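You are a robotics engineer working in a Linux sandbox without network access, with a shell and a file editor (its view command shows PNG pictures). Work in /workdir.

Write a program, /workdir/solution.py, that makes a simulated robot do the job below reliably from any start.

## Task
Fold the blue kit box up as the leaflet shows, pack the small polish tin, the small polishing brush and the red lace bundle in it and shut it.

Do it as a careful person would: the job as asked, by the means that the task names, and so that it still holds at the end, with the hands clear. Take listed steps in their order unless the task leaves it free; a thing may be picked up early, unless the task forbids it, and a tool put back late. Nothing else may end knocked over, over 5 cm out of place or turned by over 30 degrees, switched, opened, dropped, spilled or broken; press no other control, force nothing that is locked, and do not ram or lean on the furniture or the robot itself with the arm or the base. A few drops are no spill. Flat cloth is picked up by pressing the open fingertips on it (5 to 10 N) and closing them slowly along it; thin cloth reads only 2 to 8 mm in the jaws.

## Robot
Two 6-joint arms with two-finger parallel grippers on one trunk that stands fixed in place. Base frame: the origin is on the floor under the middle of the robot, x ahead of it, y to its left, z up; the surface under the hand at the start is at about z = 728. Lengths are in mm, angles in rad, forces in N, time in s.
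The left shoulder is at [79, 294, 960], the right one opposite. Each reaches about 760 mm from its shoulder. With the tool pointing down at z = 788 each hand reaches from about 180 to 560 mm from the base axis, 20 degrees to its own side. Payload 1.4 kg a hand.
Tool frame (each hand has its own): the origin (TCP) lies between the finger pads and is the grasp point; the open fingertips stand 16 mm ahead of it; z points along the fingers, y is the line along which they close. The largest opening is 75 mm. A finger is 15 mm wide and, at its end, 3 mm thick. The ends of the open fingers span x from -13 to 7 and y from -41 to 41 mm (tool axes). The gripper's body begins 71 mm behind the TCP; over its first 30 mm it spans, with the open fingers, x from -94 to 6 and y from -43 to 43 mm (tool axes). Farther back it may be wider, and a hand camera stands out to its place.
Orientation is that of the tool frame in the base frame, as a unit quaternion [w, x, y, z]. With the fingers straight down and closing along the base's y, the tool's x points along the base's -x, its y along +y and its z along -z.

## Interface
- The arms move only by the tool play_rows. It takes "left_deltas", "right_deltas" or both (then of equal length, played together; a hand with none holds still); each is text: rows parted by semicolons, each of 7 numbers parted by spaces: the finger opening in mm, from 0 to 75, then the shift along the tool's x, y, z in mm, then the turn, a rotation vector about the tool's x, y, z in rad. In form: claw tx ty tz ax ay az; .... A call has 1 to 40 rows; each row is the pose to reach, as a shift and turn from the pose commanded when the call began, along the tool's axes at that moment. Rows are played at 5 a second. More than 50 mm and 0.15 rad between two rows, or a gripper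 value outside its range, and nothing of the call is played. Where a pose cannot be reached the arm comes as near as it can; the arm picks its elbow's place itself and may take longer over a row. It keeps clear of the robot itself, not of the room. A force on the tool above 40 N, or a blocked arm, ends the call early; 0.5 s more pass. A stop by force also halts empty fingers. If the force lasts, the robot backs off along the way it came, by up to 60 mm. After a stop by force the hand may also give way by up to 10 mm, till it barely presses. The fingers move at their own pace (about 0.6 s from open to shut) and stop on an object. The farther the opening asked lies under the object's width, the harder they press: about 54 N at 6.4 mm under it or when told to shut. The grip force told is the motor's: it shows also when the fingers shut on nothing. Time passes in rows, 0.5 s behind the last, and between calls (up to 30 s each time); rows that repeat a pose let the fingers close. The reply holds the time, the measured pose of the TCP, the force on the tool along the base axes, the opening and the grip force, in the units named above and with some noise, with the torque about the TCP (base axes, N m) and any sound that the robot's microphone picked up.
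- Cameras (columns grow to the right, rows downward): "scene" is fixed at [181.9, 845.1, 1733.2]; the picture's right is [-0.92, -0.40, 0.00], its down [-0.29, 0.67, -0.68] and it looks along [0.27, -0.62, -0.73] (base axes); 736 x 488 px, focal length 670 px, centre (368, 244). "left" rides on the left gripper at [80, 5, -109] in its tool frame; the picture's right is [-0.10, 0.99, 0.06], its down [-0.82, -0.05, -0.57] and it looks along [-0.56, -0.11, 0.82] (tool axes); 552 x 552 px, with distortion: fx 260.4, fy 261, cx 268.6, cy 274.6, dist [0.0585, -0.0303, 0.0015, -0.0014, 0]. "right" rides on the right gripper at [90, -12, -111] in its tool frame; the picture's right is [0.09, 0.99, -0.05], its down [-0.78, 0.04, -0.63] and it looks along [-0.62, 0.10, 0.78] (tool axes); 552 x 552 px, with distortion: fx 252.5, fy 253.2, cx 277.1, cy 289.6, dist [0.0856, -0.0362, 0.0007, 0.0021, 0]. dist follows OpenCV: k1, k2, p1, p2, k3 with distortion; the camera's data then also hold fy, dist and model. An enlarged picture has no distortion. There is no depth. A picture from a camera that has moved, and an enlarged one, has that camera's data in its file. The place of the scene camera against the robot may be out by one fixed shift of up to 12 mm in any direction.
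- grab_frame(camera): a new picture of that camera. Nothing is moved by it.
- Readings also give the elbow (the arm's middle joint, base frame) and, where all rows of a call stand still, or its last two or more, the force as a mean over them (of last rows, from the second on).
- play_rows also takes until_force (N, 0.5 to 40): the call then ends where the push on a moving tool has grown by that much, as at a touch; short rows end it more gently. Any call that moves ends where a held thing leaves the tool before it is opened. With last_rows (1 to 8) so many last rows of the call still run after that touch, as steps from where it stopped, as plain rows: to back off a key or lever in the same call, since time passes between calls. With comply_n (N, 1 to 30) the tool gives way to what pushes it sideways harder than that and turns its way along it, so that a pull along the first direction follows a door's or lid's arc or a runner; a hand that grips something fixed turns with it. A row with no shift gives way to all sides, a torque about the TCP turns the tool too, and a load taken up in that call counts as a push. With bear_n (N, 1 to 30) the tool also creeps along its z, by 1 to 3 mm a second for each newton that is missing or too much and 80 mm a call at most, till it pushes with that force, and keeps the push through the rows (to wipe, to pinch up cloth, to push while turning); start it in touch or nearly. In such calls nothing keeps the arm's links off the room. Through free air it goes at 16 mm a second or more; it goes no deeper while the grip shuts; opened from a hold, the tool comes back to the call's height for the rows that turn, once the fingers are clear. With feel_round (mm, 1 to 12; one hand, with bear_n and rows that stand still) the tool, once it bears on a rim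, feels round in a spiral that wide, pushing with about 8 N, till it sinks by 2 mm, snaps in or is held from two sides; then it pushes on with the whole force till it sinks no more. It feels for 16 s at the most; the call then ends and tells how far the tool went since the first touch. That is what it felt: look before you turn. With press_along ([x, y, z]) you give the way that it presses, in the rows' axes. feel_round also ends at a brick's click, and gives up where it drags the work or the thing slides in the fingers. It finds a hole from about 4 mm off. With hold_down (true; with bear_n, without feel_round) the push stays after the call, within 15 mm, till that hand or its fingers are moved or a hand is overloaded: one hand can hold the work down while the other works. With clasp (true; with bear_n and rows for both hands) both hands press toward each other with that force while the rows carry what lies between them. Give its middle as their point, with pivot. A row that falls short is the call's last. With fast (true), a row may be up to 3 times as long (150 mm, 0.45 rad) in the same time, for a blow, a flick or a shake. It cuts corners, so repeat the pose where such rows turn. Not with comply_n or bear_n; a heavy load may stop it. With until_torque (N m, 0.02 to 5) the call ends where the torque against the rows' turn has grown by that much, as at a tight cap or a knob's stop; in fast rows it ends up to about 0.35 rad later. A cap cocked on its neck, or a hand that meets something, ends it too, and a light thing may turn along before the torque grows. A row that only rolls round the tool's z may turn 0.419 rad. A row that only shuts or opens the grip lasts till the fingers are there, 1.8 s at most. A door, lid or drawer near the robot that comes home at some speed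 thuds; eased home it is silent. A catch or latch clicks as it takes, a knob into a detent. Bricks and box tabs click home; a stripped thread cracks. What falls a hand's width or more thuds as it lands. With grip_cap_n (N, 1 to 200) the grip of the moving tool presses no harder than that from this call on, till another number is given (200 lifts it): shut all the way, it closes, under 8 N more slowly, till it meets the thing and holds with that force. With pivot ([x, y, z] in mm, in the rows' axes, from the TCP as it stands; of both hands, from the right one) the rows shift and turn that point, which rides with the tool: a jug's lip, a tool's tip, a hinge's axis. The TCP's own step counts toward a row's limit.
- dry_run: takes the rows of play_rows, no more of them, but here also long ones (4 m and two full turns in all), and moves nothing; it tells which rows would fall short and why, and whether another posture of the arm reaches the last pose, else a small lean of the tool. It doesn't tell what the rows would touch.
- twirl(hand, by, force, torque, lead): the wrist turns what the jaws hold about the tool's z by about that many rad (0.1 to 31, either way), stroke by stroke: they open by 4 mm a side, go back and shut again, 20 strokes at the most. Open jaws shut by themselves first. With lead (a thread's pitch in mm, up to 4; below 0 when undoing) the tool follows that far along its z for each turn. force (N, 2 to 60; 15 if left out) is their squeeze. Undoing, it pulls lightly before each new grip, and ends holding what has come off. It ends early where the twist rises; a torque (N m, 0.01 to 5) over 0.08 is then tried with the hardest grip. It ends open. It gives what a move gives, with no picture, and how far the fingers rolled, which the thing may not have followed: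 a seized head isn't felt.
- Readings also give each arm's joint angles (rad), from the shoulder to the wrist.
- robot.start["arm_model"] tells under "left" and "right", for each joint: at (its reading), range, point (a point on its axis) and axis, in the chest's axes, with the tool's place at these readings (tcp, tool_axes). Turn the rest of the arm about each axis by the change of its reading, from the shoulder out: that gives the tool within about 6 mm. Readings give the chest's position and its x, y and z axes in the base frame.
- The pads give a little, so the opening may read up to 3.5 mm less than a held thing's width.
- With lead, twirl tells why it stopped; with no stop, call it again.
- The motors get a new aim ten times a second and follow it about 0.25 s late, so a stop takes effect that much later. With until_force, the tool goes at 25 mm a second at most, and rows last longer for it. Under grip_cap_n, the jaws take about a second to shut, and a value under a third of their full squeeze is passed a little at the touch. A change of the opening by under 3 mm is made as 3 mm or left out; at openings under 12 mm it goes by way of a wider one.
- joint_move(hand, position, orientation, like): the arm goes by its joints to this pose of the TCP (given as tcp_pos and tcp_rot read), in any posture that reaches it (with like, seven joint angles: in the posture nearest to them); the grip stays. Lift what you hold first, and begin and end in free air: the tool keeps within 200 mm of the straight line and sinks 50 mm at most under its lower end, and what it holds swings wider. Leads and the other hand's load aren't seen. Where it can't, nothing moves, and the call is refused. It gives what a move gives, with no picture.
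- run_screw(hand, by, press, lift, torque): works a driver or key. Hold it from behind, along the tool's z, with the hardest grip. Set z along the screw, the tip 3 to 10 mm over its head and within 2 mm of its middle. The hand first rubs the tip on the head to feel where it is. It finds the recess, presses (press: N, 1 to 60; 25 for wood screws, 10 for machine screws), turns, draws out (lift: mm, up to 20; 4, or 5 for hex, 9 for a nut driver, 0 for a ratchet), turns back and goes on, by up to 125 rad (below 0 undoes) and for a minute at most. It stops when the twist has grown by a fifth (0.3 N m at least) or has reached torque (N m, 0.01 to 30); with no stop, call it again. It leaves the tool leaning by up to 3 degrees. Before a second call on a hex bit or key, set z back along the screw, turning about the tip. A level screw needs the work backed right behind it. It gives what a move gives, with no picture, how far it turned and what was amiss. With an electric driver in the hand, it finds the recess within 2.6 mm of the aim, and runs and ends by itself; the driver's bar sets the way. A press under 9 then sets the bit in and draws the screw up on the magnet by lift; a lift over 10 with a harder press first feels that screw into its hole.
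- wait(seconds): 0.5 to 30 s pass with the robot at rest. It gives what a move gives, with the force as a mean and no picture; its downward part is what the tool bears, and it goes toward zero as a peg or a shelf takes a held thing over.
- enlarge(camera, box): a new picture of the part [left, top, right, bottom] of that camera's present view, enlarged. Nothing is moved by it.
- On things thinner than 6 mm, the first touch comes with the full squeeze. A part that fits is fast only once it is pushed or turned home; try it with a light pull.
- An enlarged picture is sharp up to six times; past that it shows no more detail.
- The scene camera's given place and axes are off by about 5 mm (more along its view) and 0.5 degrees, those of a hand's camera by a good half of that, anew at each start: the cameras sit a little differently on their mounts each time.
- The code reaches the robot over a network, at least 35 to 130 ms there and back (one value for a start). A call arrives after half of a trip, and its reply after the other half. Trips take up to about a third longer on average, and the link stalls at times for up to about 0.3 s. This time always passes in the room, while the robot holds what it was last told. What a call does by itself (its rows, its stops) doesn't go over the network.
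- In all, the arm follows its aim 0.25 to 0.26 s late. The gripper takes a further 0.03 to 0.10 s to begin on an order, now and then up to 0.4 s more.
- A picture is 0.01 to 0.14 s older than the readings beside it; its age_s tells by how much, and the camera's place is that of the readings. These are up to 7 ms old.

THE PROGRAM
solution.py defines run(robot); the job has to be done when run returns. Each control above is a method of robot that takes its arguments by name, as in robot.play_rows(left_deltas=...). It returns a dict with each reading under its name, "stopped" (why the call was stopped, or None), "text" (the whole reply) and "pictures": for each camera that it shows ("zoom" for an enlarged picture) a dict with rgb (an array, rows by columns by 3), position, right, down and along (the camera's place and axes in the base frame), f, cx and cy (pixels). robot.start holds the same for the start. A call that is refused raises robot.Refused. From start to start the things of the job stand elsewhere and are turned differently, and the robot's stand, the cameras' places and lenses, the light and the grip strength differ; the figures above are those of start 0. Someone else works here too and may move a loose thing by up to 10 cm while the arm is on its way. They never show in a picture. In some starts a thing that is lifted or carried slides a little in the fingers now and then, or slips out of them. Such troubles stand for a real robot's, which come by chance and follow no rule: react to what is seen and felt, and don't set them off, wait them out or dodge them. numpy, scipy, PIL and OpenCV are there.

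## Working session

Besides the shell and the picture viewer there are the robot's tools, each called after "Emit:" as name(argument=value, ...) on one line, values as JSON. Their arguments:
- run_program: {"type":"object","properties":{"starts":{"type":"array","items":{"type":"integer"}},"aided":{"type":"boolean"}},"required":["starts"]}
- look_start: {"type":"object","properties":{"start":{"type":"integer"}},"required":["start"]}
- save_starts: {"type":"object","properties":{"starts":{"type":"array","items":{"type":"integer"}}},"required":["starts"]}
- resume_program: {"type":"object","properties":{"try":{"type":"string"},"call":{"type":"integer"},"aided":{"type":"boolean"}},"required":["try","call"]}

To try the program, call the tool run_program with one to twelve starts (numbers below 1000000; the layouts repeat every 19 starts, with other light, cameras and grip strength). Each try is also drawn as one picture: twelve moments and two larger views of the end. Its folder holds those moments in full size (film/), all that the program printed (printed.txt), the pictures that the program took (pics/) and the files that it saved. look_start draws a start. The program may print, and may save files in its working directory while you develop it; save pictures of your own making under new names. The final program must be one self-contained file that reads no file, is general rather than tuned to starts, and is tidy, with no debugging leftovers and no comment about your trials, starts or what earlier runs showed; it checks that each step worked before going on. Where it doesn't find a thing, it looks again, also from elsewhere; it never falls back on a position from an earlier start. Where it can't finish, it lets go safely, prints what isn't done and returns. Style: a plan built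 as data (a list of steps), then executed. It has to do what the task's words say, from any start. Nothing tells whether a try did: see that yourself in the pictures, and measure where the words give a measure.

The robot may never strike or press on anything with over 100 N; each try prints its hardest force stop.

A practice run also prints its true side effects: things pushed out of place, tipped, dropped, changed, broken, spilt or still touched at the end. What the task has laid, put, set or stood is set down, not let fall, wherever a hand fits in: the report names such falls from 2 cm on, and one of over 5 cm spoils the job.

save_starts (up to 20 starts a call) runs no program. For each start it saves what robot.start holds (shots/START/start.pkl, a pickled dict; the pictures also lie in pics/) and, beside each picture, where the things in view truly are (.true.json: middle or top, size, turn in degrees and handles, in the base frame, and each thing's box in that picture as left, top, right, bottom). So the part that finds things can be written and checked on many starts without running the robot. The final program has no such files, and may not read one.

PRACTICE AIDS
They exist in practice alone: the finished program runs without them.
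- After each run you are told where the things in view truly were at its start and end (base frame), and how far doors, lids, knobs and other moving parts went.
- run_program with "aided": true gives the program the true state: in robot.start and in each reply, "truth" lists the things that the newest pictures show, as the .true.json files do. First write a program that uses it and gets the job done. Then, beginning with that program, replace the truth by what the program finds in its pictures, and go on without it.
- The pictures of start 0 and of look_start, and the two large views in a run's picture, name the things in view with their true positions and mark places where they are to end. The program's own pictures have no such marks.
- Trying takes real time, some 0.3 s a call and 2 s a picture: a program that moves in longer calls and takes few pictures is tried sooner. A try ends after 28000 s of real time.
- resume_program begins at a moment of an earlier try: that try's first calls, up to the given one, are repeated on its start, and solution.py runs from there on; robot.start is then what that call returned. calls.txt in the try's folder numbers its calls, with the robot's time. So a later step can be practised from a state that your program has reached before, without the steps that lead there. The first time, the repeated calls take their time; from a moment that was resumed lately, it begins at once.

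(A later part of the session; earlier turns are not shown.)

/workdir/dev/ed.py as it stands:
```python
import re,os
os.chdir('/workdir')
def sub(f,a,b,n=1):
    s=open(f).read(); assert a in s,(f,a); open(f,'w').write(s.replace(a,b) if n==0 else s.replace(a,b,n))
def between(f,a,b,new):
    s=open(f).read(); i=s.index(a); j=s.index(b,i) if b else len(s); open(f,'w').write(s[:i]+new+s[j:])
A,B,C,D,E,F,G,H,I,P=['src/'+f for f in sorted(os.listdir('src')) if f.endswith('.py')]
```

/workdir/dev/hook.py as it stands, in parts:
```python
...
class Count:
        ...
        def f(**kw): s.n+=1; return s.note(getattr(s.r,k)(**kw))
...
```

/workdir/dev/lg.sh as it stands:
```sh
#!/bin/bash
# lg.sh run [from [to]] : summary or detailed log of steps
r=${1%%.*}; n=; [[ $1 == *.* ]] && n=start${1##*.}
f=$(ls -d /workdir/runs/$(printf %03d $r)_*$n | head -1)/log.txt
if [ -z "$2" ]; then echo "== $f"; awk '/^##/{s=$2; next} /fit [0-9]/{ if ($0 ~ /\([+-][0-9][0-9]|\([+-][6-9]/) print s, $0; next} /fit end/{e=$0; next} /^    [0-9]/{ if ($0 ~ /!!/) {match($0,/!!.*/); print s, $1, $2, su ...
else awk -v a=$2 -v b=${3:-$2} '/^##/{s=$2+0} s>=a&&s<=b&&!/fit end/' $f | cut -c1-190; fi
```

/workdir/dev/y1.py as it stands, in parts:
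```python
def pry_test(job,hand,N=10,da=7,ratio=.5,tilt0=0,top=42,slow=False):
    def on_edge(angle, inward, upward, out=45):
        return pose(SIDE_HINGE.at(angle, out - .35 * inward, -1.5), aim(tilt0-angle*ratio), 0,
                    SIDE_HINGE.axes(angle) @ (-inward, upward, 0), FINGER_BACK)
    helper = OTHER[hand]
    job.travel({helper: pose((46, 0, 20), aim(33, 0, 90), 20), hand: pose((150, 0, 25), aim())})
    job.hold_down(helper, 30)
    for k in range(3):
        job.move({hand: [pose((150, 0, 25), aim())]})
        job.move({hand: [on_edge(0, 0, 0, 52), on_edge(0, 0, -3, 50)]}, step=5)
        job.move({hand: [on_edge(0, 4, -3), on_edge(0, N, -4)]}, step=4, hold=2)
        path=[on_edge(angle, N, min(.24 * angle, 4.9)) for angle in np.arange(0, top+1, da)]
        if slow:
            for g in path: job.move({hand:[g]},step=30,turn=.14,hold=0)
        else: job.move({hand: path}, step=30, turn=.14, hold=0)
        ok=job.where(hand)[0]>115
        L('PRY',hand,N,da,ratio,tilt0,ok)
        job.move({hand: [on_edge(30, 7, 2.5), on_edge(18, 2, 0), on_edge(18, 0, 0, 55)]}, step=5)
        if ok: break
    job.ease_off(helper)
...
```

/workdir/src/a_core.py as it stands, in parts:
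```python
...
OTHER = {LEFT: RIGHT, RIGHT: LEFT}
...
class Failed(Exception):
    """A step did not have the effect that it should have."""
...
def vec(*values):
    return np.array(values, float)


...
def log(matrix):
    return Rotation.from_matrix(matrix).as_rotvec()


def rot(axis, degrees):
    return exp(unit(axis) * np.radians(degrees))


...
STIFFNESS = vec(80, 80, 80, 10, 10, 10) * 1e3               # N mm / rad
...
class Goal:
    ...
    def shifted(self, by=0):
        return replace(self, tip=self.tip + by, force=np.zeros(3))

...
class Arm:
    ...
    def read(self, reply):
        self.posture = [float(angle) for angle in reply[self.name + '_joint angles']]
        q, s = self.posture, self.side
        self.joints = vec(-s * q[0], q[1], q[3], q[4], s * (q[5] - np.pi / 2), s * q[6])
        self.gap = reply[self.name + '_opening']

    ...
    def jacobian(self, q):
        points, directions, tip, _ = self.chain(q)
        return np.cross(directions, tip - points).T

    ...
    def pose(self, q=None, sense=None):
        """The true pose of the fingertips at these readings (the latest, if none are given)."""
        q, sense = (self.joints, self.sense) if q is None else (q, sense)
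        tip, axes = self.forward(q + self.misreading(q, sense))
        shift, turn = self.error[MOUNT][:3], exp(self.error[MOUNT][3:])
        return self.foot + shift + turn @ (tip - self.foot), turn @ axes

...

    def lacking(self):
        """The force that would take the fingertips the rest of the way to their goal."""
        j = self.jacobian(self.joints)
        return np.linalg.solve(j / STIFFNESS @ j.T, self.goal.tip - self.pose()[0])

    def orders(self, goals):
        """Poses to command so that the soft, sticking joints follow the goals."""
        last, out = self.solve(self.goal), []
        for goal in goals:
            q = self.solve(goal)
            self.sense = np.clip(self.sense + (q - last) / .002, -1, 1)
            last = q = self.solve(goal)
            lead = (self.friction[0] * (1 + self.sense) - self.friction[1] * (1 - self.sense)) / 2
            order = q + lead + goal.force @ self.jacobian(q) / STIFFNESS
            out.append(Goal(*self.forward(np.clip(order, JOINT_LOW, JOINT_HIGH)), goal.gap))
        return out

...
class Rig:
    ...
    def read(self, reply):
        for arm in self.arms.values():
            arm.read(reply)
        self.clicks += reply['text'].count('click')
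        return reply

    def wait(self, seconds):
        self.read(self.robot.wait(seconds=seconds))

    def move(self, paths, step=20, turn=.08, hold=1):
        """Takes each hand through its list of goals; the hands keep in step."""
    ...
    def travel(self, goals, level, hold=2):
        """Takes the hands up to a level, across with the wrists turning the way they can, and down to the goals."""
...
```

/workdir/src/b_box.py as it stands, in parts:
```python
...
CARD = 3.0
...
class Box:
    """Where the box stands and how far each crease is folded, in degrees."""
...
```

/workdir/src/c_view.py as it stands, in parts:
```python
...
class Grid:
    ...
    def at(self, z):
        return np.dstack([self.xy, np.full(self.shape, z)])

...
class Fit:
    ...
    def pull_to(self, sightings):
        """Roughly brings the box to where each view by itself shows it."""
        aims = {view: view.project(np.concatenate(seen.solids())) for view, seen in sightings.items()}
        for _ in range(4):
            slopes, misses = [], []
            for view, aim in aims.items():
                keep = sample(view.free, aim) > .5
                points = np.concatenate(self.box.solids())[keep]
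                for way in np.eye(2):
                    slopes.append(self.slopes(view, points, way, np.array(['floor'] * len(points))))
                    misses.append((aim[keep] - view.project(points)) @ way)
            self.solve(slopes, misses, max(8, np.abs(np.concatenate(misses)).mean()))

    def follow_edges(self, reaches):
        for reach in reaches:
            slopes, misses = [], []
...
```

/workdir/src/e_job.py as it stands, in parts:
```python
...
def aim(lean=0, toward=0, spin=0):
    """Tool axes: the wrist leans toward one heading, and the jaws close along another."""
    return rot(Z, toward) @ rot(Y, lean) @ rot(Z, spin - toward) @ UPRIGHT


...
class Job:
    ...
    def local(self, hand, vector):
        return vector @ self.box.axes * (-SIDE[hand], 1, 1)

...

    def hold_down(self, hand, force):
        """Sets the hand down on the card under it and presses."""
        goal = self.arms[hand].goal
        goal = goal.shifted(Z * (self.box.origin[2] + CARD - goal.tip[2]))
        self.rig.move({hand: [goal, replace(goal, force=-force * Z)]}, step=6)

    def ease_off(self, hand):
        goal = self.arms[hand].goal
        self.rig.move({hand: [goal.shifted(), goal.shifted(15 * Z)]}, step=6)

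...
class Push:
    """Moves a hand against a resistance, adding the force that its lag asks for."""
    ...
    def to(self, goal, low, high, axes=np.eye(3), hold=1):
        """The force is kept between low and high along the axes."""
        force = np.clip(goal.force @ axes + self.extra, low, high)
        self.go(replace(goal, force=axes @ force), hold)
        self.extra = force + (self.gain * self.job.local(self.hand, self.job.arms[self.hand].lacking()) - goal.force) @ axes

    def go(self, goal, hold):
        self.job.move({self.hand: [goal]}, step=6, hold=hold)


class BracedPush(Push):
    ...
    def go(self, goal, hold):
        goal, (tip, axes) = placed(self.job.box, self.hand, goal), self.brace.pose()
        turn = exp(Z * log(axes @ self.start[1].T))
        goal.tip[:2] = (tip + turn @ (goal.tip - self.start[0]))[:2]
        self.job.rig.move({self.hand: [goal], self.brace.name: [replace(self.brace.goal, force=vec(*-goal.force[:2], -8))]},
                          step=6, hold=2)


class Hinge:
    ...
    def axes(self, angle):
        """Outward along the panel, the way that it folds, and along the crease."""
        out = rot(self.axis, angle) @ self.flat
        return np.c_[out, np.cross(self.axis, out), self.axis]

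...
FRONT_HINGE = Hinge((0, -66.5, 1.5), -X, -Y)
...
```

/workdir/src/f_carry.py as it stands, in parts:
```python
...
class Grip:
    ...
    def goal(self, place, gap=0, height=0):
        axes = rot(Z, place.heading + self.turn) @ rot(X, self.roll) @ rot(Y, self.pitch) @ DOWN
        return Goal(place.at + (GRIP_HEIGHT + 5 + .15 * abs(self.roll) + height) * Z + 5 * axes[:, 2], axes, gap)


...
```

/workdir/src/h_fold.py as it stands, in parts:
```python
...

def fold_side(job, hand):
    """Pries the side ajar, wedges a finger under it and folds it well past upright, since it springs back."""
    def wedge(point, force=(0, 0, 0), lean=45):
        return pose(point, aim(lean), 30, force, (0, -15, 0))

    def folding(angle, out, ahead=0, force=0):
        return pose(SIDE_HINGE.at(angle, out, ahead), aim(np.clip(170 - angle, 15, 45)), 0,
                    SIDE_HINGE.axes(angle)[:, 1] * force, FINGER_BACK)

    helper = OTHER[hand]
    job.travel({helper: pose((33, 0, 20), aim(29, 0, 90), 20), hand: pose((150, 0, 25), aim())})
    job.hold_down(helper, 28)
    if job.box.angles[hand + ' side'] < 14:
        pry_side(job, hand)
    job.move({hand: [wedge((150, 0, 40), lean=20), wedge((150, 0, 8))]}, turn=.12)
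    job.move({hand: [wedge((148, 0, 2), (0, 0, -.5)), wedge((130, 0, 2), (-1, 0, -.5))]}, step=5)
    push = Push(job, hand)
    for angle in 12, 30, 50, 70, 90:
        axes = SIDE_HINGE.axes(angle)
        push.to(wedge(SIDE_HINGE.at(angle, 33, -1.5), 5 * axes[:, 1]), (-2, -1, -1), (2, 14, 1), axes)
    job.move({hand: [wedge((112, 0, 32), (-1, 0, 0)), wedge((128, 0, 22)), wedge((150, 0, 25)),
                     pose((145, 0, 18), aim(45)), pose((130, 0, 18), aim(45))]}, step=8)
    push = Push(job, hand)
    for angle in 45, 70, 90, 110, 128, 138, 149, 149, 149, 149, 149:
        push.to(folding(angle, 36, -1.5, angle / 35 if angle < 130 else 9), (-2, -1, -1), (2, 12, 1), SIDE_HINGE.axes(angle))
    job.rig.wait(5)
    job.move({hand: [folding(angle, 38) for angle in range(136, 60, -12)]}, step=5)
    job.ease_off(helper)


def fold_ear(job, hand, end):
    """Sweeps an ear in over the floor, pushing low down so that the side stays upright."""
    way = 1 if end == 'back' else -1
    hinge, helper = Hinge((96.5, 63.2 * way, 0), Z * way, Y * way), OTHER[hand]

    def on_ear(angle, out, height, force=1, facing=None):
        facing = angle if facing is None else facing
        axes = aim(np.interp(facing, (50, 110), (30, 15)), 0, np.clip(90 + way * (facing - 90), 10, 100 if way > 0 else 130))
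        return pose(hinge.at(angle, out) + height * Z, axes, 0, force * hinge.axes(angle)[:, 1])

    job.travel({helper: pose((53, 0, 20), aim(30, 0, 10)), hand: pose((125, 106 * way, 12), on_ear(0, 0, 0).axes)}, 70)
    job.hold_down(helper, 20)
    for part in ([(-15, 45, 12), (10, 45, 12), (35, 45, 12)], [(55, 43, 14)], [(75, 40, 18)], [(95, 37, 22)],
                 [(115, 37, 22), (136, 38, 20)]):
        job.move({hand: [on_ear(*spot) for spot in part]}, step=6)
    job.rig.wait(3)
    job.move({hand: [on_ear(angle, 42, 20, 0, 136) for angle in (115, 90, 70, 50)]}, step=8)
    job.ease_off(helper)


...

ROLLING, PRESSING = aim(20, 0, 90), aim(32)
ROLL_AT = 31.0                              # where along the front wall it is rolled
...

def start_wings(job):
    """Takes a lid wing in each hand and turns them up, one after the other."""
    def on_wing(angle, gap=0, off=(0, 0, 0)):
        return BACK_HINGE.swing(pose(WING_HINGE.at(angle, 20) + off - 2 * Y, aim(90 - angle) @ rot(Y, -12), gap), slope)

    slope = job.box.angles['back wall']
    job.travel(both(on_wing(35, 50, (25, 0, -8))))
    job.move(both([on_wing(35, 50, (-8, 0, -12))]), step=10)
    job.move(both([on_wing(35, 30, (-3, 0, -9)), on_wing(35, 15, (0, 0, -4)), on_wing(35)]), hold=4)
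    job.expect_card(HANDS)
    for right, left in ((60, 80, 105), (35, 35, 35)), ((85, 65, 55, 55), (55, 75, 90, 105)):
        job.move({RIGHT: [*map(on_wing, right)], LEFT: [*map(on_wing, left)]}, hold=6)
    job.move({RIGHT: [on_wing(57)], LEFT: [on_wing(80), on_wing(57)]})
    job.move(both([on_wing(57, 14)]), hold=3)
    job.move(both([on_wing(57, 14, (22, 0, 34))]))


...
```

Emit:
resume_program(try="063_start2", call=172, aided=true)

```text
start 2: the program ran to its end; ended at 406 s after 16 calls; force stops 0; side effects: none; picture: runs/064_start2/film.png
truly, at the start (base frame, mm): blue kit box middle [401.0, -146.0, 736.0], turned -111.0 degrees; small polish tin middle [619.0, -14.0, 744.0], turned 15.0 degrees; blue kit box inside top [403.0, -146.0, 737.0], turned -111.0 degrees; small polishing brush middle [365.0, -393.0, 745.0], turned -65.0 degrees; red lace bundle middle [469.0, 147.0, 743.0], turned 63.0 degrees; blue kit box right front ear middle [273.0, -223.0, 736.0], turned to -0.0 degrees (shut 90.0, open 0.0); blue kit box right side middle [358.0, -257.0, 736.0], turned to 0.0 degrees (shut 90.0, open 0.0); blue kit box front wall middle [318.0, -113.0, 736.0], turned to -0.0 degrees (shut 90.0, open 0.0); blue kit box right back ear middle [441.0, -288.0, 736.0], turned to 0.0 degrees (shut 90.0, open 0.0); blue kit box wall top middle [294.0, -104.0, 736.0], turned to -0.0 degrees (shut 90.0, open 0.0); blue kit box inner wall middle [270.0, -95.0, 736.0], turned to -0.0 degrees (shut 90.0, open 0.0); blue kit box back wall middle [485.0, -178.0, 736.0], turned to -0.0 degrees (shut 90.0, open 0.0); blue kit box right lid wing middle [526.0, -310.0, 736.0], turned to 0.0 degrees (shut 90.0, open 0.0); shaped foam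 pad middle [386.0, -492.0, 739.0], turned 10.0 degrees; blue kit box left front ear middle [359.0, -1.0, 736.0], turned to -0.0 degrees (shut 90.0, open 0.0); blue kit box left side middle [444.0, -34.0, 736.0], turned to 0.0 degrees (shut 90.0, open 0.0)
truly, at the end (base frame, mm): blue kit box middle [405.0, 15.0, 736.0], turned -92.0 degrees; small polish tin middle [528.0, -376.0, 744.0], turned 30.0 degrees; blue kit box inside top [407.0, 15.0, 737.0], turned -92.0 degrees; small polishing brush middle [365.0, -393.0, 745.0], turned -65.0 degrees; red lace bundle middle [310.0, -322.0, 743.0], turned 63.0 degrees; blue kit box left side middle [410.0, 133.0, 741.0], turned to 13.2 degrees (shut 90.0, open 0.0); blue kit box right side middle [401.0, -104.0, 740.0], turned to 10.4 degrees (shut 90.0, open 0.0); blue kit box left back ear middle [499.0, 130.0, 741.0], turned to 0.0 degrees (shut 90.0, open 0.0); blue kit box left front ear middle [318.0, 136.0, 741.0], turned to 0.0 degrees (shut 90.0, open 0.0); blue kit box front wall middle [316.0, 18.0, 736.0], turned to 0.0 degrees (shut 90.0, open 0.0); blue kit box back wall middle [495.0, 11.0, 736.0], turned to 0.0 degrees (shut 90.0, open 0.0); blue kit box right front ear middle [309.0, -100.0, 740.0], turned to 0.0 degrees (shut 90.0, open 0.0); blue kit box right back ear middle [490.0, -107.0, 740.0], turned to 0.0 degrees (shut 90.0, open 0.0); blue kit box wall top middle [290.0, 19.0, 736.0], turned to -0.0 degrees (shut 90.0, open 0.0); blue kit box inner wall middle [265.0, 20.0, 736.0], turned to -0.0 degrees (shut 90.0, open 0.0); blue kit box left lid wing middle [585.0, 117.0, 736.0], turned to 0.0 degrees (shut 90.0, open 0.0)
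truly, parts that move: blue kit box right front ear turns from 90 (shut) to 0 (open) degrees: -0 at the start, -0 to -0 on the way, 0 at the end; blue kit box right side turns from 90 (shut) to 0 (open) degrees: 0 at the start, 0 to 29.9 on the way, 10.4 at the end; blue kit box front wall turns from 90 (shut) to 0 (open) degrees: -0 at the start, -0 to -0 on the way, 0 at the end; blue kit box right back ear turns from 90 (shut) to 0 (open) degrees: 0 at the start, 0 to 0.1 on the way, 0 at the end; blue kit box wall top turns from 90 (shut) to 0 (open) degrees: -0 at the start, -0 to -0 on the way, -0 at the end; blue kit box inner wall turns from 90 (shut) to 0 (open) degrees: -0 at the start, -0 to -0 on the way, -0 at the end; blue kit box back wall turns from 90 (shut) to 0 (open) degrees: -0 at the start, -0 to 0.1 on the way, 0 at the end; blue kit box right lid wing turns from 90 (shut) to 0 (open) degrees: 0 at the start, -0.1 to 0.2 on the way, -0 at the end
```

```bash
cd /workdir; cat > dev/f.sh <<'EOF'
#!/bin/bash
# compact detailed log: f.sh run from [to]
/workdir/dev/lg.sh "$@" | sed 's/ g0.0)/)/g; s/^ *//' | cut -c1-${W:-130}
EOF
chmod +x dev/f.sh; dev/f.sh 64 6 | grep -B1 -E "PRY"
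```

```text
178 pry_test  r(131,0,22 lag -2,0,6 F -13,0,-5) rs=30
PRY right 12.5 7 0.5 0 True
--
186 pry_test  l(128,1,28 lag 2,-1,0 F -11,0,-3) ls=38
PRY left 10 14 0.5 0 True
```

```bash
cd /workdir; cat > /tmp/e.py <<'EOF'
exec(open('/workdir/dev/ed.py').read())
# --- servo
between(A,"    def lacking(self):","    def orders(",'''    def compliance(self):
        """How far the fingertips give way to a force."""
        j = self.jacobian(self.joints)
        return j / STIFFNESS @ j.T

    def lag(self):
        return self.goal.tip - self.pose()[0]

''')
between(E,"        self.extra = force + (self.gain","    def go(self, goal, hold):",'''        arm, ways = self.job.arms[self.hand], self.job.local(self.hand, np.eye(3)) @ axes
        give = ways.T @ arm.compliance() @ ways
        wanted = give @ force + self.gain * arm.lag() @ ways
        for k in [0, 1, 2] * 30:
            force[k] = np.clip(force[k] + (wanted[k] - give[k] @ force) / give[k, k], low[k], high[k])
        self.extra = force - goal.force @ axes

''')
sub(E,'''    def hold_down(self''','''    def follow(self, hand):
        """Takes the box to have moved with the hand that holds it."""
        goal, (tip, axes) = self.arms[hand].goal, self.arms[hand].pose()
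        turn = np.degrees(log(axes @ goal.axes.T)[2])
        origin = tip + rot(Z, turn) @ (self.box.origin - goal.tip)
        self.box = Box((*origin[:2], self.box.origin[2]), self.box.yaw + turn, self.box.angles)

    def hold_down(self''')
# --- pry
between(H,"    job.move({hand: [on_edge(0, 0, 0, 52)","def fold_side",'''    for _ in range(4):
        job.move({hand: [on_edge(0, 0, 0, 53).shifted(12 * Z), on_edge(0, 0, 0, 52), on_edge(0, 0, -3, 50)]}, step=5)
        job.move({hand: [on_edge(0, 4, -3), on_edge(0, 11.5, -4)]}, step=4, hold=2)
        job.move({hand: [on_edge(angle, 11.5, min(.26 * angle, 5.5)) for angle in (0, 14, 28, 42)]}, step=30, turn=.14, hold=0)
        if np.linalg.norm(job.arms[hand].lag()) < 15:
            job.rig.wait(1.5)
            job.move({hand: [on_edge(30, 7, 2.5), on_edge(18, 2, 0), on_edge(18, 0, 0, 55)]}, step=5)
            return
        job.move({hand: [on_edge(42, 0, 0), on_edge(42, 0, 0, 75)]})


''')
sub(H,"pose((33, 0, 20), aim(29, 0, 90), 20)","pose((46, 0, 20), aim(33, 0, 90), 20)")
sub(H,"""    job.hold_down(helper, 28)
    if job.box.angles[hand + ' side'] < 14:""","""    job.hold_down(helper, 30)
    if job.box.angles[hand + ' side'] < 10:""")
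sub(H,"pose((53, 0, 20), aim(30, 0, 10))","pose((45, 0, 20), aim(26))")
# --- lock
between(H,'ROLLING, PRESSING','def start_wings','''ROLLING = aim(20, 0, 90)
ROLL_AT = 28.0                              # where along the front wall it is rolled


def roll_front_wall(job, hand, curled):
    """Raises the front wall and rolls its inner wall over the ears, down to the floor."""
    def on_inner_wall(wall, curl, out):
        top = FRONT_HINGE.at(wall, 45, 0, -ROLL_AT) + 7 * FRONT_HINGE.axes(wall + min(90, .6 * curl))[:, 0]
        return top + FRONT_HINGE.axes(wall + curl) @ (out, -2.5, 0)

    def raising(wall):
        way, gap = FRONT_HINGE.axes(wall)[:, 1], 30 * (wall > 60)
        if curled > 55:
            return pose(FRONT_HINGE.at(wall, 34, -1.5, -ROLL_AT), rot(X, 22) @ ROLLING, 60, 4 * way, (0, 30, 0))
        return pose(on_inner_wall(wall, curled, 41) - (0, 2, 13), ROLLING, gap, 3 * way, (0, -gap / 2, 0))

    helper, holding, rest = OTHER[hand], pose((43, 5, CARD), aim(27, 0, 15), 0, -30 * Z), job.box.angles['front wall']
    job.travel({helper: holding.shifted(17 * Z), hand: raising(rest).shifted(vec(0, -10, -2))}, 70)
    job.hold_down(helper, 30)
    for angles in (22, 35, 50), (65, 80), (95,):
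        push = Push(job, hand)
        for angle in np.maximum(angles, rest):
            push.to(raising(angle), (-2, -1, -1), (2, 7, 1), FRONT_HINGE.axes(angle))
    for curl in range(30, 166, 15):
        if curl > curled:
            point, way = on_inner_wall(90, curl, 31), FRONT_HINGE.axes(90 + curl)[:, 1]
            gap = min(56, point[1] + 84)
            job.move({hand: [pose(point, ROLLING, gap, 7 * way, (0, -gap / 2, 0))],
                      helper: [replace(holding, force=holding.force - 4 * max(way[1], 0) * Y)]}, step=6)
            if np.linalg.norm(job.arms[hand].lag()) > 22:
                raise Failed('the inner wall does not roll over')
    job.move({hand: [pose((ROLL_AT, -63, 16), ROLLING, 5)]}, hold=5)
    job.follow(hand)
    job.move({hand: [pose((ROLL_AT, -63, 16), ROLLING, 5)]})
    job.ease_off(helper)


def lock_front_wall(job, hand):
    """Squeezes the rolled wall with one hand and presses on it with the other, till both tabs have clicked."""
    def astride(gap, height=16):
        return pose((ROLL_AT, -63, height), ROLLING, gap)

    helper, on_top = OTHER[hand], pose((60, -61, 48), aim(32))
    curled = job.box.angles['wall top'] + job.box.angles['inner wall']
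    if curled < 150 or job.box.angles['front wall'] < 75:
        job.rig.clicks = 0
        roll_front_wall(job, hand, min(curled, 115))
    else:
        job.travel({hand: astride(56), helper: on_top.shifted(17 * Z)}, 70)
    for press in 30, 32, 34:
        job.move({hand: [astride(8)]}, hold=5)
        if job.arms[hand].gap < 7.8:
            raise Failed('the rolled wall is not between the fingers')
        job.follow(hand)
        job.move({hand: [astride(8)]})
        job.travel({helper: on_top}, 65)
        job.move({helper: [replace(on_top, force=-press * Z)]}, hold=5)
        if job.rig.clicks >= 2 or press == 34:
            break
        job.ease_off(helper)
    job.move({hand: [astride(40)]}, hold=3)
    job.ease_off(helper)
    job.move({hand: [astride(40, 70)]})
    if job.rig.clicks < 2:
        raise Failed('the tabs have not clicked home')


''')
EOF
python3 /tmp/e.py; grep -B3 -A2 click runs/054_start9/log.txt runs/063_start4/log.txt | sed 's/^[^ ]* *//' | cut -c1-120
```

```text
232 lock_fron  r(24,-64,16 lag 1,1,0 g8.6)
233 lock_fron  l(56,-60,51 lag -1,0,-3 g0.0)
234 lock_fron  l(60,-65,43 lag -5,5,5 F 0,0,-30 g0.0)
>> heard: click, click
235 lock_fron  r(24,-64,16 lag 1,1,0 g39.6) wt=83 iw=96
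236 ease_off  l(52,-58,65 lag 3,-2,-2 g0.0)

329 lock_fron  r(28,-54,20 lag 3,-9,-4 g9.6)
330 lock_fron  l(59,-60,51 lag 1,0,-3 g0.0)
331 lock_fron  l(64,-63,41 lag -4,3,7 F 0,0,-34 g0.0) wt=72
>> heard: click, click
332 lock_fron  r(28,-54,20 lag 3,-9,-4 g39.6) fw=91 wt=87 iw=92
333 ease_off  l(58,-58,65 lag 2,-2,-2 g0.0)
```

```bash
cd /workdir && ls && wc -l src/*
```

```text
bak
dev
pics
runs
shots
solution.py
src
start0
  320 src/a_core.py
  140 src/b_box.py
  303 src/c_view.py
  175 src/d_things.py
  184 src/e_job.py
  154 src/f_carry.py
  174 src/g_prepare.py
  260 src/h_fold.py
   63 src/i_shut.py
   78 src/z_plan.py
 1851 total
```

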